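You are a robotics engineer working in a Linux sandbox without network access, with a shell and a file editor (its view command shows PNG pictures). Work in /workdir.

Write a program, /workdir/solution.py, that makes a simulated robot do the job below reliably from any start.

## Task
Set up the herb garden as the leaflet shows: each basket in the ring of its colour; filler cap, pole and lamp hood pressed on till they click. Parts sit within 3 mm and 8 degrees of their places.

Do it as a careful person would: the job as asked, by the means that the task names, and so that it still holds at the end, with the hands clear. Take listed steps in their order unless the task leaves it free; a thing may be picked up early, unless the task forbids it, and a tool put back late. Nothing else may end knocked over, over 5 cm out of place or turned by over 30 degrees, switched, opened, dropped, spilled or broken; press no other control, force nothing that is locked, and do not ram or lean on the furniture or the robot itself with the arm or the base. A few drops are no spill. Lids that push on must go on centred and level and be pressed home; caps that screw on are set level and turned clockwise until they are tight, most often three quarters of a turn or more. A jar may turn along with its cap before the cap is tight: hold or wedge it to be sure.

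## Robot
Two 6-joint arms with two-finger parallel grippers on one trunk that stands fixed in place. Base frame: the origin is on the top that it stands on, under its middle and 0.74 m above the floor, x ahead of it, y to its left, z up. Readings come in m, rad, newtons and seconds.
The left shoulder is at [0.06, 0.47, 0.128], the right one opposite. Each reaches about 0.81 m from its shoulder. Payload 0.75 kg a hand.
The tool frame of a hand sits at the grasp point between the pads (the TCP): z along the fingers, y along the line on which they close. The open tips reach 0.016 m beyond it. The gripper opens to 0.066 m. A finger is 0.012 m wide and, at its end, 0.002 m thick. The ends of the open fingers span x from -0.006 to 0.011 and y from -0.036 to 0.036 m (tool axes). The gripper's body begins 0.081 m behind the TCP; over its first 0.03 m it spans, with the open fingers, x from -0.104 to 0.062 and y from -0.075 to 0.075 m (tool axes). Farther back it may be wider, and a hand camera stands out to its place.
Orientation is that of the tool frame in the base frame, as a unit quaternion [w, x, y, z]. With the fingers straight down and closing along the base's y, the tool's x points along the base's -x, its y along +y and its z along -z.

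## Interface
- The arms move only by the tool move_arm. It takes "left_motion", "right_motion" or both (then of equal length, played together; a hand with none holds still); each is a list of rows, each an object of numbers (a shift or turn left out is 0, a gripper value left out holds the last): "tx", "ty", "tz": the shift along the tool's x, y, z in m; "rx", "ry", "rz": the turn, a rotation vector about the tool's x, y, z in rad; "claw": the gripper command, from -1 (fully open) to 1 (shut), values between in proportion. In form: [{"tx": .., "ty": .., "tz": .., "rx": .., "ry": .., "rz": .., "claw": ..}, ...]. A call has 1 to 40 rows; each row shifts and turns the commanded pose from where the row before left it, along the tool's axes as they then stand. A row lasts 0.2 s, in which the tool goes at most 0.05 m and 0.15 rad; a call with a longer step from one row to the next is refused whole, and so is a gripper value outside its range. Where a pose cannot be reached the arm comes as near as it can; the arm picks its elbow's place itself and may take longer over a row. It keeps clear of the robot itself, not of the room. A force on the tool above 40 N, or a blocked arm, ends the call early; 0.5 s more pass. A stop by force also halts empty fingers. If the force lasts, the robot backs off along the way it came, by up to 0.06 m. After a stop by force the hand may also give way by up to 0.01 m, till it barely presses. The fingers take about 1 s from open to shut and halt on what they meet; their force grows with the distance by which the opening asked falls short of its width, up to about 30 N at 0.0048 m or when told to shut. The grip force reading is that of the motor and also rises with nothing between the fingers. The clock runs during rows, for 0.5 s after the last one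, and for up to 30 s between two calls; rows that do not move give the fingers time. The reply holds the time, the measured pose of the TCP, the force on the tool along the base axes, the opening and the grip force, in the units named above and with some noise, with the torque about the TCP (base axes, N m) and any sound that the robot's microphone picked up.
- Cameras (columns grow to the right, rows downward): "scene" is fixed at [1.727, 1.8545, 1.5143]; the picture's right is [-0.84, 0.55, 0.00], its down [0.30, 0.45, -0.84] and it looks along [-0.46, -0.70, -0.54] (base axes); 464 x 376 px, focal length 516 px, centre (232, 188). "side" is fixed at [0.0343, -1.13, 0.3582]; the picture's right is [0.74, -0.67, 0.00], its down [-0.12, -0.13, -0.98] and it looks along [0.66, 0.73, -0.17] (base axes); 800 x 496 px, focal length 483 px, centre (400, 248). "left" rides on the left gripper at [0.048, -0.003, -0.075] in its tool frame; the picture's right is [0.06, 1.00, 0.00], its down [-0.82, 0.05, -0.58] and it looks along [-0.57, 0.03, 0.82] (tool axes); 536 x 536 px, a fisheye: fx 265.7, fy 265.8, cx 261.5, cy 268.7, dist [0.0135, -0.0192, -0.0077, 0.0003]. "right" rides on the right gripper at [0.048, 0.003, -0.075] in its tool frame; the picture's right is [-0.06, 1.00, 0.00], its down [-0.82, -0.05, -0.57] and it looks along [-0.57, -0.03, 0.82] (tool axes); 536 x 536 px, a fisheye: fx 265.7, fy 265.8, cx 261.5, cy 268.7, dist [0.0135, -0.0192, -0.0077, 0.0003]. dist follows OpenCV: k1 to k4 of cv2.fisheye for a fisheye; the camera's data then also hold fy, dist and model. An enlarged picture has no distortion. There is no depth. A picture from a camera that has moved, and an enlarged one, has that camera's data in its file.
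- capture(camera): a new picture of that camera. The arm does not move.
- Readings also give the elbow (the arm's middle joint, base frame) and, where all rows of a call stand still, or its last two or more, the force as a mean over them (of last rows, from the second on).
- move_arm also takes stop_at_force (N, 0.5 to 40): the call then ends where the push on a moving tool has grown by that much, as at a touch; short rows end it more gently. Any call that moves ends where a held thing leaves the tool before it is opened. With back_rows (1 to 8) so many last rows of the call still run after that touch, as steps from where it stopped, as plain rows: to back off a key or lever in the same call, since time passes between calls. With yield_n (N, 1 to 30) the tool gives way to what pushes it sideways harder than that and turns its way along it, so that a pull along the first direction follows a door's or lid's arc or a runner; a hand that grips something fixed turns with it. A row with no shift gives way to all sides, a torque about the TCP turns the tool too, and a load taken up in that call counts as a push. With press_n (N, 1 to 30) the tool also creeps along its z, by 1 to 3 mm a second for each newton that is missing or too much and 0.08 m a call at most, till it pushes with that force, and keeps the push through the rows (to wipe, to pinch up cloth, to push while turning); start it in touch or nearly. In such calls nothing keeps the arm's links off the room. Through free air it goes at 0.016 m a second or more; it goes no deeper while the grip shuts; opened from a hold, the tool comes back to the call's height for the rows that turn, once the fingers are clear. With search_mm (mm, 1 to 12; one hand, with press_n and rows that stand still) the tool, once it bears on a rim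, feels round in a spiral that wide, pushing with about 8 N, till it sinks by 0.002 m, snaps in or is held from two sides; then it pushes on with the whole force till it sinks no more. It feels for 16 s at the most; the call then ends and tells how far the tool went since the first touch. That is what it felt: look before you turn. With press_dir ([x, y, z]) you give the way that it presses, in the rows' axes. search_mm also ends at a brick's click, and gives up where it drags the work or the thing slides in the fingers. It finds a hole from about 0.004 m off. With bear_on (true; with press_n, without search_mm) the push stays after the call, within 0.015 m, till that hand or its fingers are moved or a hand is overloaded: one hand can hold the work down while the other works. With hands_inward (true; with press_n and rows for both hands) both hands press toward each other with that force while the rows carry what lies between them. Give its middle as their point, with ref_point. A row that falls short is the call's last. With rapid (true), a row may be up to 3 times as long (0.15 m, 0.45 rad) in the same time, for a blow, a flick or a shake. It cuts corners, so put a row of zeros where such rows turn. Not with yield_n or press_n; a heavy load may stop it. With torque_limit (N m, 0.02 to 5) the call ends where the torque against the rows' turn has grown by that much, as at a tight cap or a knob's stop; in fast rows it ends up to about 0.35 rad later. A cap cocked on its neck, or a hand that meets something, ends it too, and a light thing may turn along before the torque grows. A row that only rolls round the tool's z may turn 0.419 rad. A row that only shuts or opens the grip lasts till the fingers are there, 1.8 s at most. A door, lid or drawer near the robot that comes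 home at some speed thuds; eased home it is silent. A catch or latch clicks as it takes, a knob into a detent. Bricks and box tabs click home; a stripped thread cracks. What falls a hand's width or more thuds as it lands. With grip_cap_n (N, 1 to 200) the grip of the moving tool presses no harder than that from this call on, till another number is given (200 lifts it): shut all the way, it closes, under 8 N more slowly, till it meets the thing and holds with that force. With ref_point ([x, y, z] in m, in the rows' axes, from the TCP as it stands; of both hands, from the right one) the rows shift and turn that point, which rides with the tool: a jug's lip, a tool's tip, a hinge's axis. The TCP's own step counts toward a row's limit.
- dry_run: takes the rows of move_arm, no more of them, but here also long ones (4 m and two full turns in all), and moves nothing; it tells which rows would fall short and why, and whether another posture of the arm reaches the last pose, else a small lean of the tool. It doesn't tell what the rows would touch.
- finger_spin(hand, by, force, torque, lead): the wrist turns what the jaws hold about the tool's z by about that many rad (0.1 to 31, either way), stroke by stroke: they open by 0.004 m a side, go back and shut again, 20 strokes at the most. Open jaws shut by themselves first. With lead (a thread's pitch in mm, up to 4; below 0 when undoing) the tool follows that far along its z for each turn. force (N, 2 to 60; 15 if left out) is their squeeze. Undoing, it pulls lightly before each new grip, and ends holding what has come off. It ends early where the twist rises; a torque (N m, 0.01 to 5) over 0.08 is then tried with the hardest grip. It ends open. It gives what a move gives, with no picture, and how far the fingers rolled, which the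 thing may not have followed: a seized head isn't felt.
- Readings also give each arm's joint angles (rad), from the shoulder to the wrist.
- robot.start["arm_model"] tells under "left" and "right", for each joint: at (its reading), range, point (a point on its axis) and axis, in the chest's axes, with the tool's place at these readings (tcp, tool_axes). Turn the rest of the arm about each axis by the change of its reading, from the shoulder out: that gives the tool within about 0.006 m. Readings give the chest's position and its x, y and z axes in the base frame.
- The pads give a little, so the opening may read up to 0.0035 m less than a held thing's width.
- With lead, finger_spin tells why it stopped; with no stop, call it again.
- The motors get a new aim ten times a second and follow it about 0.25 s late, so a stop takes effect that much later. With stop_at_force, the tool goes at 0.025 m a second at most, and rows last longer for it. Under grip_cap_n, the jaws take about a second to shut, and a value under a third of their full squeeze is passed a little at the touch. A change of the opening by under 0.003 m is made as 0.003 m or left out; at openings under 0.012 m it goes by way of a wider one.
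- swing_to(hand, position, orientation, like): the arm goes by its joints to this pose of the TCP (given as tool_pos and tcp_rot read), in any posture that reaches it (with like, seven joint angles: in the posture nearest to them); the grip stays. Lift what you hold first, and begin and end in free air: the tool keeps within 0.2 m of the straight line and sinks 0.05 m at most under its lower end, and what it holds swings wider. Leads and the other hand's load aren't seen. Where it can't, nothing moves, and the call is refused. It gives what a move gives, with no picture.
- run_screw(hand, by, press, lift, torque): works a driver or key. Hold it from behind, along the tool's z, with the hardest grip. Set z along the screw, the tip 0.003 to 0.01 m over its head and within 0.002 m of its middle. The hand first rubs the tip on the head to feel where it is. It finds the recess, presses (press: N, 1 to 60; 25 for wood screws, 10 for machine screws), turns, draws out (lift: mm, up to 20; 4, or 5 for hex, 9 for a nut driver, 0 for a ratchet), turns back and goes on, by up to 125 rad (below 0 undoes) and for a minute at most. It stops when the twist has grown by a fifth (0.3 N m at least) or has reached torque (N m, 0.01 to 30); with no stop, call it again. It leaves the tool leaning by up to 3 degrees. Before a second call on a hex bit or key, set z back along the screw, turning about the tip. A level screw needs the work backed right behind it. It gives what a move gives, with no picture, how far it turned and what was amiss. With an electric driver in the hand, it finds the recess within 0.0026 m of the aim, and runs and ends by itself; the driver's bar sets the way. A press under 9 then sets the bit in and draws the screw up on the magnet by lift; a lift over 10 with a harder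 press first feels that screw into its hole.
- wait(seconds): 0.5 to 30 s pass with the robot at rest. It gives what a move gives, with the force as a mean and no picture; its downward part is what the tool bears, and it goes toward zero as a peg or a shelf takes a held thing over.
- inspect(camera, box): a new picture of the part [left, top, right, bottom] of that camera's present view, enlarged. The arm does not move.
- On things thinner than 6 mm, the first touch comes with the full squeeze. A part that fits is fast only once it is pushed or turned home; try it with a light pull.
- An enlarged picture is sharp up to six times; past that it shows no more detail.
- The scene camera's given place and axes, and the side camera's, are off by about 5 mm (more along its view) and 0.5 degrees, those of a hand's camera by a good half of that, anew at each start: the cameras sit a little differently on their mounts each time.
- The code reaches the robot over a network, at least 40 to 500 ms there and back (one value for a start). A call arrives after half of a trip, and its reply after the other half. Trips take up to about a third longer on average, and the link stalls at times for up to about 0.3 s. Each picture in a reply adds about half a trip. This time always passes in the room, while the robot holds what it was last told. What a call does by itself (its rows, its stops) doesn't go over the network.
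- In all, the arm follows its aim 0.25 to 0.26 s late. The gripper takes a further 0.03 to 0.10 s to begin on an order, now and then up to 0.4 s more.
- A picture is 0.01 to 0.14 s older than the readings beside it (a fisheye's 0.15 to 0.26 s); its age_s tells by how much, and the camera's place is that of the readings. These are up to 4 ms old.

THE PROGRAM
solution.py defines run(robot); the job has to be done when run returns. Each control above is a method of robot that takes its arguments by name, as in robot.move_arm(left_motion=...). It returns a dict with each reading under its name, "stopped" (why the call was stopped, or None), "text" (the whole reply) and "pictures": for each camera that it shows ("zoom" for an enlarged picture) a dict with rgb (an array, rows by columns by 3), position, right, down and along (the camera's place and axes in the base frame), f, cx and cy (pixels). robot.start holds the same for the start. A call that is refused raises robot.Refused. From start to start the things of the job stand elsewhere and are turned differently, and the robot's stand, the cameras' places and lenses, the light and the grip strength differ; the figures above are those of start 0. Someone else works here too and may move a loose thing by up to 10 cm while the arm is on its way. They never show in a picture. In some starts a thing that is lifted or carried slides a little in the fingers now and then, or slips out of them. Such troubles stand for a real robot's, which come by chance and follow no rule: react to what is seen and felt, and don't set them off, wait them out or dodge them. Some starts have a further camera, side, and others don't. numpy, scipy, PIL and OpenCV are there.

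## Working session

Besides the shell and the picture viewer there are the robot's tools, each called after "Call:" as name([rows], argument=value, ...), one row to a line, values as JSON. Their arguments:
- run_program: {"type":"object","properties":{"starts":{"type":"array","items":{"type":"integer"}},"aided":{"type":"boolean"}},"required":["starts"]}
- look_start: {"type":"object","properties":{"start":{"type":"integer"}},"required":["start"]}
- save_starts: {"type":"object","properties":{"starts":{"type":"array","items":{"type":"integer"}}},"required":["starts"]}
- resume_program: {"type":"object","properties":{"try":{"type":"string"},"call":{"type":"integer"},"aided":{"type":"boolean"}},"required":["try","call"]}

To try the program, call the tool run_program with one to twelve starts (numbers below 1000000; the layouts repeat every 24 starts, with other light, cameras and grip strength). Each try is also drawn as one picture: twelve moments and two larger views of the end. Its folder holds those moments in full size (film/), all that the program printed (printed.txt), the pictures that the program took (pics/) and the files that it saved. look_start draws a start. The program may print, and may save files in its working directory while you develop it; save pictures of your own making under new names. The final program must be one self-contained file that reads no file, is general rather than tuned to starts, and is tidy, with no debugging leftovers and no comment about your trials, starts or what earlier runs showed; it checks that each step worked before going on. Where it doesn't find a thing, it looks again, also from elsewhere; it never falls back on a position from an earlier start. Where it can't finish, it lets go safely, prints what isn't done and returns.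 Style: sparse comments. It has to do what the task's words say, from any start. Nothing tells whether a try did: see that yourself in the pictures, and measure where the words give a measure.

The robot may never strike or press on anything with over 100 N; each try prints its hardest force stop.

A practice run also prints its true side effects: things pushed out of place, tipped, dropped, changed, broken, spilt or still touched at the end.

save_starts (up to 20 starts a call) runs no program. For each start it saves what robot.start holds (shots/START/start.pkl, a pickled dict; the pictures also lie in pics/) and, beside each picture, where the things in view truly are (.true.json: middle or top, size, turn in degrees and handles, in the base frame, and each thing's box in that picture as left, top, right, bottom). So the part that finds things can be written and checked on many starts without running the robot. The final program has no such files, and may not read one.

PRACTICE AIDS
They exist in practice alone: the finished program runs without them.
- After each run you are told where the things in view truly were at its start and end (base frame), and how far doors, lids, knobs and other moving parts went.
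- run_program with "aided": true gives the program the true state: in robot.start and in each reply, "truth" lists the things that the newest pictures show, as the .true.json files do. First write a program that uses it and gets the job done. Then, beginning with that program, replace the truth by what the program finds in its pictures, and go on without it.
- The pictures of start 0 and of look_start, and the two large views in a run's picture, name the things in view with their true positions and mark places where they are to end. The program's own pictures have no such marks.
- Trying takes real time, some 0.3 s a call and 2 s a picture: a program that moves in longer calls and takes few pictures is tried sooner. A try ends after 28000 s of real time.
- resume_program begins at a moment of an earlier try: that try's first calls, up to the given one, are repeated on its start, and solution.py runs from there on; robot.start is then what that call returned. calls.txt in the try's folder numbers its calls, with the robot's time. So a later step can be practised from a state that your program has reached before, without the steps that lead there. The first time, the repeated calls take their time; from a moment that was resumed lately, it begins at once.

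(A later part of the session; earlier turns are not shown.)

```bash
cd /workdir; cat src/p4_arm.py; cat src/p3_models.py
```

```text
# ---------------------------------------------------------------- moving an arm

OPEN, HOVER, REACH = 0.066, 0.045, 0.592
FRICTION = np.array([4.7, 11.5, 10.0, 4.0, 3.3, 6.0]) / 1000


def sag(q):
    upper, fore, hand = levers(q)
    outer = fore + 0.4 * hand
    return np.array([0, 0.047 * upper + 0.035 * outer, 0.031 * outer, 0, 0.035 * hand, 0])


def within_limits(q, margin=0.08):
    return ((q > LOWEST + margin) & (q < HIGHEST - margin)).all(-1)


def within_reach(side, T):
    w = wrist_of(side, T)
    span = np.sqrt(max(REACH ** 2 - w[2] ** 2, 0.01))
    return shift(*(w[:2] * min(0, span / norm(w[:2]) - 1)), 0) @ T


def opening(width):
    return min(OPEN, max(width + 0.015, 0.024))


def eased(n):
    return (1 - np.cos(PI * np.arange(1, n + 1) / n)) / 2


def row_of(step):
    return dict(zip(("tx", "ty", "tz", "rx", "ry", "rz"), map(float, step)))


class Setback(Exception):
    """Something did not work out, and is worth another try."""


class Stuck(Exception):
    """The job cannot be finished."""


class Arm:
    """Moves the true tool pose. The command leads each soft joint by its sag and its friction."""

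    def __init__(self, robot, side, survey):
        self.robot, self.side, self.survey = robot, side, survey
        self.aim = None
        self.bias, self.way, self.friction = np.zeros(6), np.zeros(6), FRICTION
        self.clicks = 0
        self.load = self.hold = self.home = self.taken = None
        self.width, self.gain = 0.0, np.ones(3)
        self.hear(robot.start)

    def hear(self, reply):
        q = np.array(reply[self.side + "_joint angles"])[[0, 1, 3, 4, 5, 6]]
        P = forward(self.side, q + np.vstack([np.zeros(6), 1e-6 * np.eye(6)]))[:, :3, 3]
        J = (P[1:] - P[0]).T / 1e-6
        self.q = q + J.T @ np.linalg.solve(J @ J.T + 0.04 * np.eye(3), reply[self.side + "_tool_pos"] - P[0])
        self.gap = reply[self.side + "_finger_gap"]
        self.clicks += any(sound in reply["text"].lower() for sound in ("click", "snap"))
        self.stopped, self.short = reply.get("stopped"), "out of reach" in reply["text"]

    @property
    def pose(self):
        return self.survey.tool(self.side, self.q)

    @property
    def holding(self):
        return self.gap > max(0.4 * self.width, self.width - 0.0035)

    def joints(self, T):
        return np.clip(self.survey.joints(self.side, T), LOWEST, HIGHEST)

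    def send(self, rows, **options):
        self.hear(self.robot.move_arm(**{self.side + "_motion": rows}, **options))
        if self.stopped or self.short:
            self.aim = None

    def check(self):
        if self.load and not self.holding:
            self.aim = None
            raise Setback(f"the {self.load.name} has slipped")

    def sync(self):
        """Gives an absolute command, so that the rows start from a known pose."""
        q = self.q - sag(self.q) - self.bias
        T = forward(self.side, q)
        x, y, z, w = Rotation.from_matrix(T[:3, :3]).as_quat().tolist()
        try:
            self.hear(self.robot.swing_to(hand=self.side, position=T[:3, 3].tolist(), orientation=[w, x, y, z],
                                          like=np.insert(q, 2, 0).tolist()))
        except self.robot.Refused:
            if self.aim is not None:
                return
        self.aim, self.way = T, np.zeros(6)

    def follow(self, path, gap=None, free=True, **options):
        """Leads the joints through a list of readings, a row for each."""
        if self.aim is None:
            self.sync()
        start, q, aim, command = self.q, self.q, self.aim, backward(self.side, self.aim)
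        rows = []
        for goal in path:
            moves = np.abs(goal - q) > 0.0007
            self.way = np.where(moves, np.sign(goal - q), self.way)
            q = np.where(moves, goal, q)
            command = np.where(moves, q - sag(q) - self.bias + self.friction * self.way, command)
            end = forward(self.side, command)
            step = untwist(inv(aim) @ end)
            for left in range(int(max(norm(step[:3]) / 0.049, norm(step[3:]) / 0.148)) + 1, 0, -1):
                step = untwist(inv(aim) @ end) / left
                rows.append(row_of(step))
                aim = aim @ twist(step)
        if gap is not None:
            rows[0]["claw"] = float(1 - 2 * gap / OPEN)
        self.aim = aim
        for i in range(0, len(rows), 40):
            self.check()
            self.send(rows[i:i + 40], **options)
            if self.stopped:
                raise Setback(f"the {self.side} arm was stopped: {self.stopped}")
        if free and np.abs(self.q - q).max() > 0.04:
            dbg("ASTRAY", self.q - q)  #D
            self.aim = None
        elif free:
            miss = (np.abs(q - start) > 0.002) * np.clip(self.q - q, -0.01, 0.01)
            self.bias += 0.15 * miss
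            self.friction = np.clip(self.friction - 0.15 * miss * self.way, 0.2 * FRICTION, 2 * FRICTION)

    def glide(self, T, speed=0.12, **options):
        """A straight line."""
        start = self.pose
        d = untwist(inv(start) @ T)
        n = int(max(norm(d[:3]) / speed, norm(d[3:]) / 0.4) / 0.2) + 2
        self.follow(self.joints(start @ twist(eased(n)[:, None] * d)), **options)

    def sweep(self, goal, **options):
        """Joint by joint to these readings, through free air."""
        path = forward(self.side, np.linspace(self.q, goal, 9))
        d = untwist(inv(path[:-1]) @ path[1:])
        n = int(max(norm(d[:, :3], axis=1).sum() / 0.03, norm(d[:, 3:], axis=1).sum() / 0.095)) + 2
        self.follow(self.q + eased(n)[:, None] * (goal - self.q), **options)

    def trim(self, T, point, tolerance=0.0005):
        """Brings a point of the tool over its place at T. The last bit is left to the wrist, which sticks least."""
        def miss(poses):
            return np.c_[(T - poses)[:, :2] @ np.r_[point, 1], 0.03 * wrap(yaw_of(T @ inv(poses)))]

        for attempt in range(9):
            q = self.q + np.vstack([np.zeros(6), 1e-4 * np.eye(6)[3:]])
            m, high = miss(self.survey.tool(self.side, q)), (self.pose - T)[2, 3]
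            dbg("   trim", m[0] * 1e3, high * 1e3)  #D
            if attempt < 3 and (norm(m[0, :2]) > max(0.004, tolerance) or high < -0.004):
                self.glide(raised(T, max(0.0, high - 0.002)))
            elif norm(m[0]) < tolerance + 0.0003 * max(0, attempt - 2):
                return
            else:
                step = np.linalg.solve((m[0] - m[1:]).T / 1e-4, m[0])
                self.follow([self.q + np.r_[0, 0, 0, np.clip(step, -0.04, 0.04)]] * 2)
        raise Setback(f"the {self.side} hand does not get to its place")

    def sink(self, depth):
        self.glide(raised(self.pose, -depth), 0.04, free=False)

    def rise(self, height=HOVER):
        self.glide(within_reach(self.side, raised(self.pose, height)), 0.08)

    def grip(self, gap, **options):
        self.send([{"claw": float(1 - 2 * gap / OPEN)}], **options)

    def push(self, force):
        """Presses straight down with this force, and eases off again."""
        self.send([{"tz": 0.0}] * 15, press_n=force, press_dir=(-self.pose[2, :3]).tolist())
        dbg("  pushed", force, self.pose[:3, 3], self.robot.last[self.side + "_contact_force"])  #D
        self.aim = None

    def rest(self, seconds=0.5):
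        self.hear(self.robot.wait(seconds=seconds))

    def look(self):
        self.rest()
        self.check()
        shot = Shot(self.robot.capture(camera=self.side)["pictures"][self.side])
        shot.side, shot.q, shot.gap = self.side, self.q, self.gap
        shot.rgb *= self.gain
        return shot.behind([apply(inv(self.survey.mount(self.side)), solid) for solid in finger_solids(self.gap)])


def mount_of(start, side):
    w, x, y, z = start[side + "_tcp_rot"]
    tool = shift(start[side + "_tool_pos"])
    tool[:3, :3] = Rotation.from_quat([x, y, z, w]).as_matrix()
    return inv(tool) @ Shot(start["pictures"][side]).read


# ---------------------------------------------------------------- the parts

TRAY = 0.004
HUES = {"green": (-0.6, 1, -0.4), "yellow": (0.5, 0.5, -1), "red": (1, -0.5, -0.5),
        "purple": (0.45, -1, 0.55), "blue": (-1, 0, 1)}
PAINTS = {"green": (67, 139, 71), "yellow": (206, 167, 49), "red": (168, 63, 51),
          "purple": (126, 80, 143), "blue": (57, 106, 165)}
TANK_PAINT = np.array([208, 200, 189])
RINGS = {"green": (-0.09, -0.0283, 0), "yellow": (0, -0.0283, 0), "red": (0.09, -0.0283, 0),
         "purple": (-0.045, 0.0298, 0), "blue": (0.045, 0.0298, 0)}
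FILLER = np.array([0.11, 0.034, 0])
SOCKET = np.array([0, 0.077, 0.075])
PINCH = np.array([0.003, 0, 0.008])
TIP = np.array([0.003, 0, 0.016])
TILTS = [*range(0, 55, 5), 65, 80, 90, 105, 125, 135, -15, -30, -40, -50, -65, -90, -125, -135]


def pinches(point, width, headings, tilts):
    """Tool poses that pinch a point of a part, each with the width between the fingers."""
    return [(shift(point) @ pointing(*np.radians([heading, tilt])) @ shift(-PINCH), width)
            for tilt in tilts for heading in headings]


class Shape:
    """A kind of part.

    contours: convex solids whose outline shows, each with its tint and number of samples
    details, underside: further edges, from above and from below; brinks: edges that show only where they hide a drop
    shade: the height under which edges are of no use
    turns: the symmetry, 0 if round; rest: its height when it stands loose
    falls: the axis and the angle by which it may lie toppled
    """

    def __init__(self, contours, grips, squeeze, paint=None, details=(), underside=(), brinks=(), bulk=None, shade=-1.0,
                 turns=0, rest=TRAY, falls=(), milky=False):
        self.contours, self.details, self.underside, self.brinks, self.shade = contours, details, underside, brinks, shade
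        self.grips, self.widths = (np.array(a) for a in zip(*grips))
        self.squeeze, self.paint, self.turns, self.milky = squeeze, paint, turns, milky
        self.spins = turn(2, np.linspace(0, 2 * PI, turns or 24, endpoint=False))
        self.solids = bulk or [solid for solid, _, _ in contours]
        self.hulls = [hull(solid) for solid in self.solids]
        corners = np.concatenate(self.solids)
        self.size, self.height = norm(corners[:, :2], axis=1).max(), corners[:, 2].max()
        self.core = (self.solids[0].min(0) + self.solids[0].max(0)) / 2
        self.cloud = np.concatenate([cloud(solid) for solid in self.solids])
        self.stances = [shift(0, 0, rest)]
        for axis, angle in falls:
            T = turn(axis, np.radians(angle)) @ shift(0, 0, -self.height / 2)
            self.stances.append(raised(T, TRAY / 2 - apply(T, corners)[:, 2].min()))

    def edges(self, eye):
        near = [e[((eye - e[:, 0]) * e[:, 2]).sum(1) < 0] for e in self.brinks]
        e = np.concatenate([*outline(self.contours, eye), *near, *(self.details if eye[2] > 0 else self.underside)])
        return e[(e[:, 0, 2] > self.shade) | (eye[2] < 0)]

    def rough(self, eye):
        if not self.contours:
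            e = self.edges(eye)
            return e[::len(e) // 56]
        e = np.concatenate(outline(self.contours, eye, 80 / sum(n for _, _, n in self.contours)))
        if self.milky:
            e[:, 3] = BRIGHT
        return e[(e[:, 0, 2] > self.shade) | (eye[2] < 0)]

    def twisted(self, M):
        return abs(wrap(self.turns * yaw_of(M))) / max(self.turns, 1)

    def apart(self, A, B):
        """How far the part moves from pose A to pose B, apart from its symmetry."""
        M = inv(A) @ B
        return max(norm(M[:3, 3]), norm(apply(M, self.height * EZ) - self.height * EZ), self.twisted(M) * self.size)

    def doubt(self, pose, across, up=0.0015, lean=0.01):
        """The covariance of a part that rests about at this pose."""
        size = self.size if upright(pose) else max(self.size, self.height / 2)
        yaw = min(0.25, across / size) if self.turns or not upright(pose) else 1e-4
        return carried(spread(across, across, up, lean, lean, yaw), shift(-apply(pose, self.height / 2 * EZ)) @ pose)

    def coloured(self, rgb):
        if self.paint is None:
            return np.ones(rgb.shape[:-1], bool)
        seen, usual = (rgb + 1).sum(-1), sum(self.paint)
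        cast, hue = (rgb + 1) / seen[..., None] - BRIGHT, np.array(self.paint) / usual - BRIGHT
        vivid = np.clip(cast @ hue / (hue @ hue), 0.7, 1.7)
        alike = norm(cast - vivid[..., None] * hue, axis=-1) < 0.03 + 7 / usual + 0.1 * norm(hue)
        return alike & (0.25 * usual < seen) & (seen < 2.2 * usual)


def cloud(solid):
    """Points that fill a solid well enough to check its way."""
    low, high = solid.min(0), solid.max(0)
    points = grid(*[np.linspace(a, b, int((b - a) / 0.025) + 2) for a, b in zip(low, high)])
    points = np.concatenate([points[(points @ FACETS.T < hull(solid) + 0.002).all(1)], solid[(solid @ FACETS.T).argmax(0)]])
    return np.unique(points.round(3), axis=0)


def tank_shape():
    socket = block(0.0165, 0.0645, 0.0895, 0, 0.075)
    walls = [block(0.135, y - 0.002, y + 0.002, 0, 0.075) for y in (-0.0605, 0.0605)]
    ends = [block(0.002, -0.0625, 0.0625, 0, 0.075) + x * EX for x in (-0.133, 0.133)]
    grips = pinches((0, 0.079, 0.066), 0.033, (90, 270), (0, 15))
    for x, y in grid([-0.1, -0.05, 0.05, 0.1], [-0.061, 0.061]).tolist() + [(0, -0.061)]:
        grips += pinches((x, y, 0.062), 0.003, (0, 180), (0, 15))
    for x in (-0.1335, 0.1335):
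        grips += pinches((x, 0, 0.062), 0.003, (90, 270), (0, 15))
    return Shape([(block(0.135, -0.0625, 0.0625, 0, 0.075, 0.007), WHITE, 175), (socket, WHITE, 45)], grips, 40,
                 details=[frame(SOCKET, 0.0125, 0.0085, -BRIGHT, 4)],
                 brinks=[frame(0.075 * EZ, 0.1318, 0.0593, BRIGHT, 20, -1)],
                 bulk=walls + ends + [socket, block(0.0265, -0.0205, 0.0205, 0, 0.012)], shade=0.025, turns=1, rest=0)


def deck_shape():
    details = [circle(FILLER, 0.0097, ANY, 12)]
    for colour, at in RINGS.items():
        details += [circle(at, 0.0291, HUES[colour], 36), circle(at, 0.0153, HUES[colour], 18, -1)]
    return Shape([], pinches((0, 0.02, 0.0115), 0.006, (90, 270), range(-20, 53, 4)), 40, details=details,
                 bulk=[block(0.135, -0.0625, 0.0625, -0.004, 0), block(0.003, 0.012, 0.048, 0, 0.016)],
                 turns=1, rest=TRAY + 0.012)


def hood_shape():
    slits = [line((s * 0.035, y + t * 0.001, 0.014), (s * 0.085, y + t * 0.001, 0.014), t * EY, -BRIGHT, 3, 0.15)
             for s in (-1, 1) for y in -0.07 + 0.008 * np.arange(-2, 3) for t in (-1, 1)]
    contours = [(block(0.1095, -0.1065, -0.0335, 0, 0.014, 0.004, 0.003), WHITE, 126),
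                (block(0.0145, -0.0115, 0.0115, 0, 0.03), WHITE, 28), (block(0.006, -0.095, -0.0115, 0.002, 0.028), WHITE, 46)]
    return Shape(contours, pinches((0, -0.055, 0.0245), 0.012, [270], range(-20, 45, 5)), 40,
                 details=slits, shade=0.005, turns=1)


def pole_shape():
    tenon = np.concatenate([block(0.008, -0.005, 0.005, 0.137, 0.159), block(0.006, -0.003, 0.003, 0.159, 0.162)])
    grips = pinches((0, 0, 0.127), 0.022, [90], TILTS) + pinches((0, 0, 0.127), 0.014, [0], TILTS)
    creases = [line((x, y, 0.03), (x, y, 0.137), (-x, -y, 0), ANY, 24) for x, y in grid([-0.011, 0.011], [-0.007, 0.007])]
    return Shape([(block(0.011, -0.007, 0.007, 0, 0.137), ANY, 70), (tenon, -BRIGHT, 70)], grips, 40,
                 brinks=[frame(0.137 * EZ, 0.011, 0.007, ANY, 10, -1), *creases], shade=0.026, turns=2, falls=[(0, 90), (1, 90)])


def pump_shape():
    contours = [(block(0.022, -0.016, 0.016, 0, 0.03, 0.0025, 0.0025), -BRIGHT, 82),
                (lathe((0.004, 0.03), (0.004, 0.042), n=12), -BRIGHT, 18)]
    grips = pinches((0, 0, 0.0245), 0.032, [0], TILTS) + pinches((0, 0, 0.0245), 0.044, [90], TILTS)
    return Shape(contours, grips, 25, (51, 48, 44), turns=2, falls=[(0, 90), (1, 90)])


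def socket_shape():
    details = [frame(ZERO, 0.0125, 0.0085, -BRIGHT, 8), frame(ZERO, 0.0165, 0.0125, BRIGHT, 8)]
    return Shape([], pinches(ZERO, 0.033, [90], [0]), 0, details=details,
                 bulk=[block(0.0165, -0.0125, 0.0125, -0.075, 0)], turns=2)


def round_shape(profiles, tint, height, width, squeeze, paint, falls, **more):
    sizes = [norm(np.ptp(lathe(*profile), axis=0)) for profile in profiles]
    contours = [(lathe(*profile), tint, 100 * size / sum(sizes)) for profile, size in zip(profiles, sizes)]
    return Shape(contours, pinches((0, 0, height), width, [0], TILTS), squeeze, paint,
                 falls=[(1, angle) for angle in falls], **more)


TANK, DECK, HOOD = tank_shape(), deck_shape(), hood_shape()
POLE, PUMP, MOUTH = pole_shape(), pump_shape(), socket_shape()
BASKETS = {colour: round_shape([[(0.02, 0.034), (0.02, 0.044)], [(0.0104, 0), (0.015, 0.034)]], HUES[colour],
                               0.043, 0.039, 12, PAINTS[colour], (74, 180), shade=0.014,
                               details=[circle((0, 0, 0.044), 0.014, HUES[colour], 48, -1)]) for colour in HUES}
CONE = round_shape([[(0.007, 0), (0.0105, 0.034), (0.0105, 0.05)]], -BRIGHT, 0.044, 0.021, 6, (67, 51, 38), (86, 180),
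                   shade=0.014)
DOME = round_shape([[(0.0232, 0), (0.0232, 0.0245), (0.0147, 0.034)]], ANY, 0.017, 0.046, 9, (142, 141, 127), (180, 90),
                   milky=True)
CAP = round_shape([[(0.014, 0.008), (0.014, 0.02), (0.012, 0.022)], [(0.009, 0), (0.009, 0.008)]], WHITE, 0.018, 0.028, 20,
                  (218, 210, 196), (180, 90, 58), shade=0.007, underside=[circle(ZERO, 0.009, ANY, 36)])


def finger_edges(gap):
    e = []
    for s in (-1, 1):
        y = s * gap / 2
        e += [line((-0.0015, y, 0.0154), (-0.0124, y, -0.05), (-1, -s, 0), -BRIGHT, 24, 0.03),
              line((-0.0015, y, 0.0154), (0.0083, y, 0.0154), (0, -s, 1), -BRIGHT, 10, 0.15),
              line((0.0083, y + s * 0.0018, 0.0154), (0.0174, y + s * 0.0105, -0.02), (1, s, 0), -BRIGHT, 20, 0.05)]
    return np.concatenate(e)


def finger_solids(gap):
    blade = [(-0.0015, 0, 0.0154), (0.0083, 0, 0.0154), (0.0083, 0.002, 0.0154), (-0.0015, 0.002, 0.0154),
             (-0.014, 0, -0.06), (-0.014, 0.02, -0.06), (0.025, 0, -0.05), (0.025, 0.019, -0.05)]
    knuckle = [(x, y, z) for x, z in ((0.023, -0.04), (0.031, -0.048), (0.031, -0.06), (-0.005, -0.075))
               for y in (0, 0.024)]
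    return [(np.array(p) + [0, gap / 2, 0]) * [1, s, 1] for s in (-1, 1) for p in (blade, knuckle)]


def finger_balls(gap):
    """Balls (x, y, z, radius) that cover the fingers."""
    up, across, out, side = grid(np.linspace(0, 1, 9) ** 1.3, np.linspace(0, 1, 4), [0, 1], [-1, 1]).T
    x = (1 - across) * (-0.004 - 0.012 * up) + across * (0.009 + 0.021 * up)
    return np.c_[x, side * (gap / 2 + out * (0.003 + 0.02 * up)), 0.016 - 0.074 * up, 0.002 * up]


BODY = np.concatenate([
    grid([-0.01, 0.01], np.linspace(-0.063, 0.063, 8), [-0.088], [0.018]),
    grid([-0.015, 0.015], np.linspace(-0.045, 0.045, 5), [-0.068], [0.016]),
    grid([0.035, 0.053], [-0.008, 0.008], [-0.084, -0.105], [0.016]),
    grid([-0.04, -0.067, -0.094], [-0.016, 0.016], [-0.11, -0.13], [0.022]),
    grid([0], [0], [-0.125, -0.16, -0.2], [0.045])])
```

```bash
cd /workdir; grep -nE "carry|SETBACK|SEEK|CANDID|RESTAGE|DOUBT|BLOCKED|CLOSER|STOPPED|gap|at grasp" runs/017_start42/dbg.txt | tail -70 | cut -c1-220; cat runs/017_start42/printed.txt | head -30
```

```text
666: 667   gap 0.0453 0.046
687: 691 carry left dome [0.6466 0.3135 0.0068] 0.00346 grip 3 to [0.392  0.1612 0.0794]
692: 700   at grasp [-0.5 -0.7  1.6 -1.   2.8  7.1] -1.38
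697: 704   gap 0.0456 0.046
698: 706 SETBACK the dome has slipped
705: 722 SEEK dome [0.62   0.3135 0.    ] 4
709: 734 CLOSER 0.623 3
710: 734 CANDIDATE True [ 0.6663  0.3057  0.0099  0.1281 -0.229 ]
714: 746 CLOSER 0.73 3
715: 746 CANDIDATE True [0.6709 0.3067 0.0345 2.8211 0.414 ]
719: 758 CLOSER 0.583 3
720: 758 CANDIDATE True [0.679  0.3031 0.0213 1.4658 2.7061]
727: 770 SEEK dome [0.62   0.3135 0.    ] 4
731: 782 CLOSER 0.817 3
732: 782 CANDIDATE False [ 0.6719  0.3073  0.0346  2.7553 -0.0717]
735: 782 RESTAGE dome 0.00398 54 1.57
736: 782 carry left dome [0.6719 0.3073 0.0346] 2.76 grip 23 to [0.5612 0.6552 0.0232]
741: 790   at grasp [  1.1  -0.6  -0.6  16.5 -10.5  22.2] -0.0901
744: 792   gap 0.0453 0.046
769: 813 RESTAGE dome 0.00906 54 1.57
770: 813 carry left dome [0.5612 0.6552 0.0232] 1.57 grip 13 to [0.4532 0.6862 0.0232]
773: 819 SETBACK the dome is not where it was
778: 831 SEEK dome [0.5732 0.6432 0.    ] 2
782: 843 CLOSER 0.97 3
783: 843 CANDIDATE False [0.5432 0.6714 0.0117 0.0077 0.6261]
785: 843 carry left dome [0.5432 0.6714 0.0117] 0.00767 grip 0 to [0.392  0.1612 0.0794]
790: 850   at grasp [ 0.8 -2.8 -1.3 -1.2  0.7 -0.7] 1.34
794: 853   gap 0.0456 0.046
810: 870 SETBACK the left arm was stopped: stopped in row 4 (left hand): the held thing left the tool; the commanded pose is now the measured one
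815: 891 SEEK dome [0.5436 0.6725 0.    ] 1
819: 903 SEEK dome [0.5436 0.6725 0.    ] 1
823: 915 SEEK dome [0.57 0.72 0.  ] 1
828: 930 SEEK dome [0.57 0.48 0.  ] 2
832: 943 CLOSER 0 3
833: 943 CANDIDATE True [ 0.456   0.3261  0.0237  1.5603 -3.0922]
837: 955 SEEK dome [0.33 0.72 0.  ] 1
843: 967 SEEK dome [0.33 0.48 0.  ] 3
847: 979 CLOSER 0 3
848: 979 CANDIDATE True [ 0.4361  0.1894  0.083   0.0727 -1.1183]
852: 992 CLOSER 0 3
853: 992 CANDIDATE True [0.4605 0.063  0.1    1.5582 3.054 ]
857:1004 SEEK dome [0.57 0.24 0.  ] 1
863:1016 SEEK dome [0.33 0.24 0.  ] 3
867:1028 CLOSER 0 3
868:1028 CANDIDATE True [ 0.5722  0.094   0.1014  1.567  -1.5993]
872:1040 CLOSER 0 3
873:1040 CANDIDATE True [0.5803 0.0738 0.1151 3.1177 1.2341]
878:1054 SEEK dome [0.57 0.   0.  ] 1
883:1066 SEEK dome [0.33 0.   0.  ] 2
887:1078 CLOSER 0 3
888:1078 CANDIDATE True [0.4772 0.131  0.1048 1.5433 2.6784]
895:1090 SEEK dome [ 0.57 -0.24  0.  ] 4
899:1102 CLOSER 0 3
900:1102 CANDIDATE True [0.5207 0.1539 0.113  3.1104 0.8605]
904:1114 CLOSER 0 3
905:1114 CANDIDATE True [0.4826 0.1312 0.0866 0.0638 1.6749]
909:1126 CLOSER 0 3
910:1126 CANDIDATE True [ 0.4805  0.1415  0.1002  1.5273 -0.743 ]
917:1138 SEEK dome [ 0.33 -0.24  0.  ] 4
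921:1150 CLOSER 0 3
922:1150 CANDIDATE True [ 0.4713  0.1369  0.0995  1.5115 -2.4594]
926:1162 CLOSER 0 3
927:1162 CANDIDATE True [0.3444 0.1539 0.1099 3.07   1.4632]
931:1174 CLOSER 0 3
932:1174 CANDIDATE True [0.4797 0.0649 0.0823 0.149  1.0082]
936:1186 SEEK dome [ 0.57 -0.48  0.  ] 1
941:1198 SEEK dome [ 0.33 -0.48  0.  ] 2
945:1210 CLOSER 0 3
946:1210 CANDIDATE True [0.4739 0.0989 0.1026 1.5567 2.4033]
947:1210 STOPPED the dome is not to be seen
Trying again: the right arm was stopped: stopped in row 4 (right hand): the held thing left the tool; the commanded pose is now the measured one.
Trying again: the dome has slipped.
Trying again: the dome is not where it was.
Trying again: the left arm was stopped: stopped in row 4 (left hand): the held thing left the tool; the commanded pose is now the measured one.
Stopped: the dome is not to be seen. Not done: domes, filler cap, pole, lamp hood.
cpu 425 calls 1213
```

```bash
cd /workdir; cat tru.py pv.py; sed -n 680,815p runs/017_start42/dbg.txt | cut -c1-170
```

```text
import pickle,sys
L=pickle.load(open(f'/workdir/runs/{sys.argv[1]}/log.pkl','rb'));a,b=int(sys.argv[2]),int(sys.argv[3]);last={}
for n,(name,kw,r) in enumerate(L):
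    if isinstance(r,str) or not a<=n<=b: continue
    for t in r.get('truth') or []:
        if any(x in t['name'] for x in sys.argv[4:]):
            key=(t['name'],tuple(t['centre']),t['tilt'])
            if key not in last: last[key]=1;print(n,name,t['name'],t['centre'],t['yaw'],t['tilt'])
import off,sys
from off import np,cv2
L=off.load(sys.argv[1]);ims=[]
for n in map(int,sys.argv[2:]):
    while L[n][0]!='capture': n-=1
    p=list(L[n][2]['pictures'].values())[0];im=cv2.imdecode(p['rgb'],1)[::-1,::-1].copy()
    im=cv2.resize(im[110:430,108:428],(480,480),interpolation=cv2.INTER_CUBIC);cv2.putText(im,str(n),(4,20),0,.7,(255,255,0),2);ims.append(im)
off.show(ims,4)
 685   at place [ 1.8  0.4  0.6 -3.9  7.7  3.4]
 687   fit dome 0.973 0.73 [ 0.4  0.2  0.3 -0.8 -9.2 -0.1]
 687   holds [ 1.4 -1.4  0.6] 0.00835 0
 691   fit deck 0.986 0.259 [ 0.5 -0.2  0.3  2.3  1.7 -1. ]
 691   fit dome 0.76 1 [ 0.1 -0.9  0.3  8.2  3.2 -0. ]
 691   holds [ 0.1 -1.   0.3] 0.00876 0
 691   choose left 0.00661
 691 carry left dome [0.6466 0.3135 0.0068] 0.00346 grip 3 to [0.392  0.1612 0.0794]
 692   travel [0.6475 0.3133 0.0773] 0.00115 (0.04, 0.04)
 697   fit dome 0.7 1 [-0.4 -0.2  1.1  3.2  1.2 -0. ]
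 697    trim [-1.0071  0.8034 -0.0322] -1.96
 700   fit dome 0.95 1 [-0.9  0.3  1.9 -1.7  3.2 -0. ]
 700   at grasp [-0.5 -0.7  1.6 -1.   2.8  7.1] -1.38
 700    trim [-0.6329  0.8806  0.1984] -1.38
 701    trim [ 0.8411 -0.6245 -0.0981] -3.66
 702    trim [ 1.1716 -0.8469 -0.1036] -4.85
 703    trim [ 0.2017  0.6007 -0.0745] -3.3
 704   gap 0.0456 0.046
 706 SETBACK the dome has slipped
 711   travel [0.5553 0.3346 0.1959] -0.005 (0, 0)
 715   travel [0.5632 0.276  0.1959] -0.005 (0, 0)
 719   travel [0.5964 0.3773 0.1959] -0.005 (0, 0)
 722   found 0.717 [0.6673 0.3051 0.0073] -13.6 0.106
 722   found 0.72 [0.669  0.3073 0.0346] 44.7 2.88
 722   found 0.703 [0.6786 0.3038 0.0221] 162 1.48
 722 SEEK dome [0.62   0.3135 0.    ] 4
 723   travel [0.6572 0.312  0.1083] -0.005 (0, 0)
 727   travel [0.6476 0.2936 0.1053] -0.005 (0, 0)
 731   travel [0.6604 0.3295 0.1053] -0.005 (0, 0)
 734 CLOSER 0.623 3
 734 CANDIDATE True [ 0.6663  0.3057  0.0099  0.1281 -0.229 ]
 735   travel [0.6559 0.3115 0.1022] -0.005 (0, 0)
 739   travel [0.6434 0.294  0.0992] -0.005 (0, 0)
 743   travel [0.6579 0.3297 0.0992] -0.005 (0, 0)
 746 CLOSER 0.73 3
 746 CANDIDATE True [0.6709 0.3067 0.0345 2.8211 0.414 ]
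 747   travel [0.6531 0.3124 0.1076] -0.005 (0, 0)
 751   travel [0.6405 0.2949 0.1046] -0.005 (0, 0)
 755   travel [0.655  0.3306 0.1046] -0.005 (0, 0)
 758 CLOSER 0.583 3
 758 CANDIDATE True [0.679  0.3031 0.0213 1.4658 2.7061]
 759   travel [0.5526 0.3044 0.1959] -0.005 (0, 0)
 763   travel [0.5559 0.2702 0.1959] -0.005 (0, 0)
 767   travel [0.571  0.3606 0.1959] -0.005 (0, 0)
 770   found 0.68 [0.6664 0.3062 0.0052] -33.4 0.129
 770   found 0.767 [0.6708 0.3063 0.0324] 1.75 2.8
 770   found 0.712 [0.6647 0.3187 0.0219] -87.6 1.58
 770 SEEK dome [0.62   0.3135 0.    ] 4
 771   travel [0.6562 0.3111 0.1005] -0.005 (0, 0)
 775   travel [0.6436 0.2936 0.0975] -0.005 (0, 0)
 779   travel [0.6581 0.3293 0.0975] -0.005 (0, 0)
 782 CLOSER 0.817 3
 782 CANDIDATE False [ 0.6719  0.3073  0.0346  2.7553 -0.0717]
 782   choose left -1.95
 782   choose right -0.695
 782 RESTAGE dome 0.00398 54 1.57
 782 carry left dome [0.6719 0.3073 0.0346] 2.76 grip 23 to [0.5612 0.6552 0.0232]
 783   travel [0.6637 0.3068 0.0722] 0 (0, 0.04)
 787   fit dome 0.6 1 [ -0.5  -0.   -0.  -14.   -1.   31.8]
 787    trim [ 0.8288  1.4863 -0.1621] 1
 790   fit dome 0.66 1 [  0.    0.2  -3.5  10.7   4.7 -24.5]
 790   at grasp [  1.1  -0.6  -0.6  16.5 -10.5  22.2] -0.0901
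 790    trim [1.109  0.8139 0.8283] -0.0901
 791    trim [ 0.1596 -0.7169 -0.085 ] -1.06
 792   gap 0.0453 0.046
 795   fit dome 0.537 0.67 [  0.2   0.2  -0.1   1.8 -16.7   0. ]
 795   fit dome 0.477 0.65 [  1.    0.1  -0.7  -1.  -45.1  -0.6]
 795   fit dome 0.658 0.79 [-11.5  -0.7   1.9   6.6 170.8   4.7]
 796   travel [0.5695 0.6458 0.0825] -0.00348 (0, 0.15)
 800   fit dome 0.688 0.77 [  0.3   0.2   0.2   4.7 -19.   -1. ]
 800   fit dome 0.679 0.78 [  0.2   0.3   0.1   9.7 -21.6  -0.2]
 800   fit dome 0.662 0.77 [  0.4   0.3   0.1   9.4 -27.2  -1. ]
 803   fit dome 0.714 0.77 [ 0.1  0.3  0.3  6.9 -9.6 -1.4]
 803   fit dome 0.797 0.79 [-1.4  0.7  0.9 10.3 39.4 -5.7]
 803   fit dome 0.785 0.79 [-1.4  0.7  1.   9.8 41.2 -5.4]
 803    trim [ 1.2636  0.2134 -0.1899] -0.499
 804    trim [ 1.0702  0.0322 -0.1683] -0.252
 805    trim [ 0.9053 -0.2443 -0.0077] -3.42
 806    trim [ 0.3105  0.5519 -0.0603] -3.15
 807    trim [-0.2407 -0.9694 -0.0298] -3.59
 808    trim [-0.1421  0.2835  0.0634] -3.58
 809   at place [-0.8 -0.4  0.9  3.1 14.   7.3]
 809   at place [-0.8 -0.4  0.9  3.1 14.   7.3]
 811   fit dome 0.714 0.77 [  0.3   0.2   0.1   0.8 -20.2  -1. ]
 811   fit dome 0.74 0.77 [ 0.8  0.1  0.8  2.2 71.9 -2. ]
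 811   fit dome 0.81 0.79 [ -2.5   0.7   1.3  14.8 146.9   0.5]
 811   holds [0.9 0.3 0.4] 0.00584 0
 813   choose left -0.0934
 813   choose right -0.695
 813 RESTAGE dome 0.00906 54 1.57
 813 carry left dome [0.5612 0.6552 0.0232] 1.57 grip 13 to [0.4532 0.6862 0.0232]
 814   travel [0.5753 0.6411 0.0762] 0 (0.04, 0.04)
 819   fit dome 0.17 1 [ 0.   0.1  2.2 -6.9  0.6  0.1]
 819 SETBACK the dome is not where it was
 820   travel [0.5078 0.6243 0.1959] -0.005 (0, 0)
 824   travel [0.5474 0.5802 0.1959] -0.005 (0, 0)
 828   travel [0.5177 0.6826 0.1959] -0.005 (0, 0)
 831   found 0.967 [0.5435 0.6713 0.0107] 35.9 0.0514
 831 SEEK dome [0.5732 0.6432 0.    ] 2
 832   travel [0.534  0.6702 0.1117] -0.005 (0, 0)
 836   travel [0.5388 0.6625 0.1117] -0.005 (0, 0)
 840   travel [0.5371 0.6788 0.1117] -0.005 (0, 0)
 843 CLOSER 0.97 3
 843 CANDIDATE False [0.5432 0.6714 0.0117 0.0077 0.6261]
 843   choose left 0.00706
 843 carry left dome [0.5432 0.6714 0.0117] 0.00767 grip 0 to [0.392  0.1612 0.0794]
 844   travel [0.546  0.6723 0.0817] -0.000807 (0, 0)
 847   fit dome 1 1 [ 0.3  0.3  0.4 -2.2 -6.7  0. ]
 847    trim [ 1.6414 -0.6467  0.047 ] -0.0458
 850   fit dome 1 0.94 [ 0.4 -0.1 -0.2  0.5 -4.1  0. ]
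 850   at grasp [ 0.8 -2.8 -1.3 -1.2  0.7 -0.7] 1.34
 850    trim [-0.2707  2.8385 -0.02  ] 1.34
 851    trim [ 1.5074  0.9041 -0.0988] -0.919
 852    trim [-0.1655 -0.276   0.0086] -2.08
 853   gap 0.0456 0.046
 856   fit dome 1 0.74 [-0.4  0.3 -0.6 -3.9 -3.7 -0.8]
 857   travel [0.3933 0.1592 0.1515] 0.00272 (0, 0.15)
 861   fit deck 1 0.188 [-0.2 -0.5  0.2 -0.3  1.9  0.7]
 861   fit dome 0.932 0.74 [-0.3  0.3 -0.6 -4.  -3.7 -1.4]
 864   fit deck 0.984 0.223 [ 0.3  0.1  0.2  0.5  2.9 -0. ]
 864   fit dome 0.795 0.73 [0.1 0.5 0.4 4.  2.5 0.8]
 864   fit dome 0.958 0.71 [ -0.4   0.5   3.6   8.  -35.9   4.6]
 864   fit dome 0.944 0.71 [ -0.4   0.4   3.6  -0.7 -41.7  -0.7]
 864    trim [-1.9884  2.4503 -0.2925] 6.92
 865    trim [ 1.8013 -1.2471 -0.009 ] 4.65
 866    trim [-0.3537 -0.0868 -0.004 ] 4.63
 867    trim [-1.1646  0.7965  0.0173] 3.67
 868    trim [ 1.4118 -0.972   0.0256] 2.39
 869    trim [-0.3479  0.0155  0.0639] 1.45
 870 move_arm stopped in row 4 (left hand): the held thing left the tool; the commanded pose is now the measured one stopped in row 4 (left hand): the held thing left the
 870 SETBACK the left arm was stopped: stopped in row 4 (left hand): the held thing left the tool; the commanded pose is now the measured one
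 873   travel [0.545  0.6727 0.0795] 0.00853 (0.09, 0.15)
 880   travel [0.4798 0.649  0.1959] -0.005 (0, 0)
 884   travel [0.5224 0.6078 0.1959] -0.005 (0, 0)
 888   travel [0.4855 0.7079 0.1959] -0.005 (0, 0)
 891 SEEK dome [0.5436 0.6725 0.    ] 1
```

```bash
cd /workdir; export OMP_NUM_THREADS=1; python3 tru.py 017_start42 680 900 dome basket cone 2>&1 | cut -c1-200 | head -70
```

```text
680 move_arm green seed basket [0.347, 0.101, 0.067] 85.0 0
680 move_arm peat cone [0.484, 0.156, 0.073] 119.0 0
680 move_arm sprouting dome [0.65, 0.307, 0.026] 169.0 1
680 move_arm yellow seed basket [0.436, 0.1, 0.067] 100.0 0
680 move_arm peat cone [0.528, 0.096, 0.073] 101.0 0
680 move_arm sprouting dome [0.348, 0.1, 0.112] 57.0 0
680 move_arm red seed basket [0.528, 0.096, 0.067] 129.0 0
680 move_arm peat cone [0.347, 0.101, 0.073] 111.0 0
680 move_arm sprouting dome [0.436, 0.099, 0.096] 56.0 0
680 move_arm purple seed basket [0.393, 0.158, 0.067] 143.0 0
680 move_arm peat cone [0.436, 0.099, 0.073] -88.0 0
680 move_arm sprouting dome [0.484, 0.156, 0.096] 65.0 0
680 move_arm blue seed basket [0.483, 0.156, 0.067] 90.0 0
681 move_arm sprouting dome [0.347, 0.101, 0.111] 57.0 1
682 move_arm sprouting dome [0.347, 0.102, 0.109] 57.0 1
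684 move_arm sprouting dome [0.348, 0.101, 0.108] 57.0 0
685 move_arm green seed basket [0.348, 0.101, 0.067] 85.0 0
685 move_arm sprouting dome [0.348, 0.1, 0.096] 57.0 0
705 move_arm sprouting dome [0.646, 0.308, 0.053] 169.0 4
706 wait sprouting dome [0.675, 0.3, 0.027] -167.0 30
707 wait sprouting dome [0.673, 0.3, 0.026] -167.0 25
792 move_arm sprouting dome [0.673, 0.301, 0.026] -168.0 25
793 move_arm sprouting dome [0.672, 0.3, 0.067] -168.0 26
794 wait sprouting dome [0.672, 0.3, 0.068] -168.0 26
796 swing_to sprouting dome [0.673, 0.3, 0.069] -168.0 25
797 move_arm sprouting dome [0.576, 0.64, 0.228] -19.0 83
798 move_arm sprouting dome [0.576, 0.644, 0.075] -17.0 83
801 move_arm sprouting dome [0.577, 0.641, 0.053] -15.0 83
802 wait sprouting dome [0.577, 0.641, 0.052] -15.0 83
804 move_arm sprouting dome [0.577, 0.641, 0.047] -16.0 84
805 move_arm sprouting dome [0.577, 0.641, 0.044] -18.0 84
806 move_arm sprouting dome [0.578, 0.64, 0.044] -17.0 84
807 move_arm sprouting dome [0.578, 0.642, 0.043] -21.0 84
808 move_arm sprouting dome [0.578, 0.64, 0.043] -18.0 84
809 move_arm sprouting dome [0.579, 0.64, 0.029] -16.0 84
812 move_arm sprouting dome [0.552, 0.668, 0.018] 154.0 174
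813 move_arm sprouting dome [0.552, 0.667, 0.017] 155.0 180
853 move_arm sprouting dome [0.551, 0.667, 0.017] 154.0 180
854 move_arm sprouting dome [0.551, 0.667, 0.061] 154.0 180
855 wait sprouting dome [0.551, 0.667, 0.062] 154.0 180
857 swing_to sprouting dome [0.552, 0.668, 0.062] 154.0 180
858 move_arm sprouting dome [0.393, 0.159, 0.287] 88.0 180
859 move_arm sprouting dome [0.393, 0.155, 0.136] 88.0 180
862 move_arm sprouting dome [0.395, 0.155, 0.115] 88.0 179
865 move_arm sprouting dome [0.392, 0.159, 0.115] 87.0 177
866 move_arm sprouting dome [0.394, 0.158, 0.115] 87.0 177
867 move_arm sprouting dome [0.395, 0.157, 0.115] 87.0 180
868 move_arm sprouting dome [0.392, 0.158, 0.115] 87.0 178
869 move_arm sprouting dome [0.394, 0.157, 0.115] 86.0 180
870 move_arm sprouting dome [0.394, 0.156, 0.115] 87.0 178
872 swing_to sprouting dome [0.394, 0.157, 0.115] 87.0 178
872 swing_to purple seed basket [0.393, 0.159, 0.067] 143.0 0
873 swing_to sprouting dome [0.394, 0.157, 0.116] 87.0 178
874 move_arm green seed basket [0.348, 0.102, 0.067] 85.0 0
874 move_arm sprouting dome [0.394, 0.156, 0.206] 87.0 178
874 move_arm purple seed basket [0.393, 0.158, 0.158] 143.0 0
874 move_arm peat cone [0.435, 0.099, 0.073] -89.0 0
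875 move_arm sprouting dome [0.537, 0.661, 0.246] 154.0 177
875 move_arm purple seed basket [0.534, 0.661, 0.198] -150.0 1
876 move_arm sprouting dome [0.552, 0.667, 0.089] 155.0 178
876 move_arm purple seed basket [0.549, 0.667, 0.04] -149.0 1
877 move_arm sprouting dome [0.552, 0.667, 0.07] 155.0 180
877 move_arm purple seed basket [0.549, 0.666, 0.022] -142.0 0
```

```bash
cd /workdir; export OMP_NUM_THREADS=1; cat off.py | head -80; cat sk.py; python3 pv.py 017_start42 697 700 722 774 778 782 787 790 823 835 839 847
```

```text
from lib import *
import pickle,json,glob
from PIL import Image
np.set_printoptions(linewidth=200,suppress=True)
def show(ims,cols,out='/tmp/m.png'):
    h=max(i.shape[0] for i in ims);w=max(i.shape[1] for i in ims);rows=-(-len(ims)//cols)
    m=np.zeros((rows*h,cols*w,3),np.uint8)
    for k,i in enumerate(ims): m[k//cols*h:k//cols*h+i.shape[0],k%cols*w:k%cols*w+i.shape[1]]=i
    cv2.imwrite(out,m[...,::-1])
def load(run): return pickle.load(open(f'/workdir/runs/{run}/log.pkl','rb'))
def rpose(r,h):
    q=r[h+'_tcp_rot'];T=shift(r[h+'_tool_pos']);T[:3,:3]=Rotation.from_quat([*q[1:],q[0]]).as_matrix();return T
def mounts(s):
    st=pickle.load(open(f'/workdir/shots/{s%24}/start.pkl','rb'))
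    return {h:inv(rpose(st,h))@Shot(st['pictures'][h]).read for h in SIDE}
def mkshot(pic,h,sv,gap=.066):
    s=Shot(pic);s.side=h;s.q=backward(h,s.read@inv(sv.mounts[h]));s.gap=gap
    s.blockers=[apply(inv(sv.mount(h)),f) for f in finger_solids(gap)];return s
def pic(path):
    c=json.load(open(path+'.json'));c={k:np.array(v) if isinstance(v,list) else v for k,v in c.items()};c['rgb']=np.array(Image.open(path+'.png').convert('RGB'));return c
def draw(sh,T,e,scale=1,im=None,col=(255,0,255),all=False,gamma=1):
    if im is None: im=cv2.resize((255*(np.clip(sh.rgb,0,255)/255)**gamma).astype(np.uint8),None,fx=scale,fy=scale,interpolation=cv2.INTER_CUBIC)
    if callable(e): e=e(inv(T)[:3,3])
    P=apply(T,e[:,0] if e.ndim==3 else e)
    if not all: P=P[sh.shows(P)]
    for u in sh.pixels(P)*scale:
        if abs(u).max()<5000: cv2.circle(im,(int(u[0]*16-8),int(u[1]*16-8)),14,col,-1,cv2.LINE_AA,4)
    return im
def rect(sh,T,w,h,res,step=.01,gamma=1):
    "plane z=0 of T (camera frame)"
    A,B=np.meshgrid(np.arange(-w/2,w/2,res)+res/2,np.arange(h/2,-h/2,-res)-res/2)
    im=(255*(np.clip(sh.sample(sh.pixels(apply(T,np.stack([A,B,0*A],-1)))),0,255)/255)**gamma).astype(np.uint8)
    H,W=im.shape[:2]
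    for k in range(-40,41):
        if not step: break
        x=int(round(W/2+k*step/res));y=int(round(H/2+k*step/res));col=(255,0,0) if k%5==0 else (0,255,255)
        if 0<=x<W: im[::6,x]=col
        if 0<=y<H: im[y,::6]=col
    return im
def logshots(run,sv=None):
    L=pickle.load(open(f'/workdir/runs/{run}/log.pkl','rb'))
    def dress(p): return {a:(cv2.imdecode(b,1) if a=='rgb' else b) for a,b in p.items()}
    st=dict(L[0][2]);st['pictures']={k:dress(p) for k,p in st['pictures'].items()}
    if sv is None: sv=Survey({h:mount_of(st,h) for h in SIDE})
    class R: start=st
    arms={h:Arm(R,h,sv) for h in SIDE};out=[]
    for n,(name,kw,r) in enumerate(L):
        if isinstance(r,str): continue
        if 'clock' in r:
            for a in arms.values(): a.hear(r)
        if name in('capture','inspect'):
            h=kw['camera'];s=Shot(dress(r['pictures'][h if name=='capture' else 'zoom']));a=arms[h]
            s.side,s.q,s.gap,s.n,s.truth=h,a.q,a.gap,n,r.get('truth');s.other=arms['left' if h=='right' else 'right'].q
            out.append(s)
    return sv,out
def fing(s,sv): return s.behind([apply(inv(sv.mount(s.side)),f) for f in finger_solids(s.gap)])
def crop(sh,T,model,size=536,pad=20,span=3,gamma=1):
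    "enlarged view of a fit: green ok, red off by >1px, blue no edge; picture turned upright"
    e=model(inv(T)[:3,3]);e=e[sh.shows(apply(T,e[:,0]))]
    if len(e)==0: return np.zeros((size,size,3),np.uint8)
    uv=sh.pixels(apply(T,e[:,0]));f,n,ok=sh.measure(T,e,span);r=((f-uv)*n).sum(1)
    c=(uv.min(0)+uv.max(0))/2;w=(uv.max(0)-uv.min(0)).max()+2*pad;k=size/w
    M=np.array([[-k,0,size/2+k*(c[0]-.5)-.5],[0,-k,size/2+k*(c[1]-.5)-.5]])
    im=cv2.warpAffine((255*(np.clip(sh.rgb,0,255)/255)**gamma).astype(np.uint8),M,(size,size),flags=cv2.INTER_CUBIC)
    for u,o,x in zip(uv,ok,r):
        p=size/2-k*(u-c)-.5;cv2.circle(im,(int(p[0]*16),int(p[1]*16)),22,(0,0,255) if not o else (0,255,0) if abs(x)<1 else (255,0,0),-1,cv2.LINE_AA,4)
    return im
def kept(items,cols=4,size=480,**kw):
    ims=[]
    for n,s,f,shape,name in items:
        e=shape.edges(inv(f.T)[:3,3]);e=e[s.unblocked(apply(f.T,e[:,0]))]
        im=crop(s,f.T,lambda eye:e,size,**kw);cv2.putText(im,'%d %s %.2f/%.2f'%(n,name,f.support,f.share),(4,16),0,.55,(255,255,0),2);ims.append(im)
    show(ims,cols)
"""sk.py RUN:call ... : redoes the discovery of the SEEK at that call with the current shapes"""
import rp,sys,lib,bench,numpy as np
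class Done(BaseException): pass
for arg in sys.argv[1:]:
    run,calls=arg.split(':');calls=[int(c) for c in calls.split(',')]
    def patch(m):
        m.KEPT=None;m.print=lambda *a:None;names={id(v):k for k,v in bench.shapes(m).items()};old=m.Scene.discover
        def discover(self,shots,shape,centre,half,stance,lean=.01):
            n=len(m.LOG.log)-1
            if n in calls:
                r=old(self,shots,bench.shapes(lib)[names[id(shape)]],centre,half,stance,lean)
                print(run,n,'stance %.2f z %.3f'%(m.lean_of(stance),stance[2,3]),[(round(s,2),*T[:3,3].round(3).tolist(),round(float(m.lean_of(T)),2)) for s,T in r],flush=True)
            return old(self,shots,shape,centre,half,stance,lean)
        m.Scene.discover=discover
    rp.replay(run,upto=max(calls)+1,patch=patch)
```

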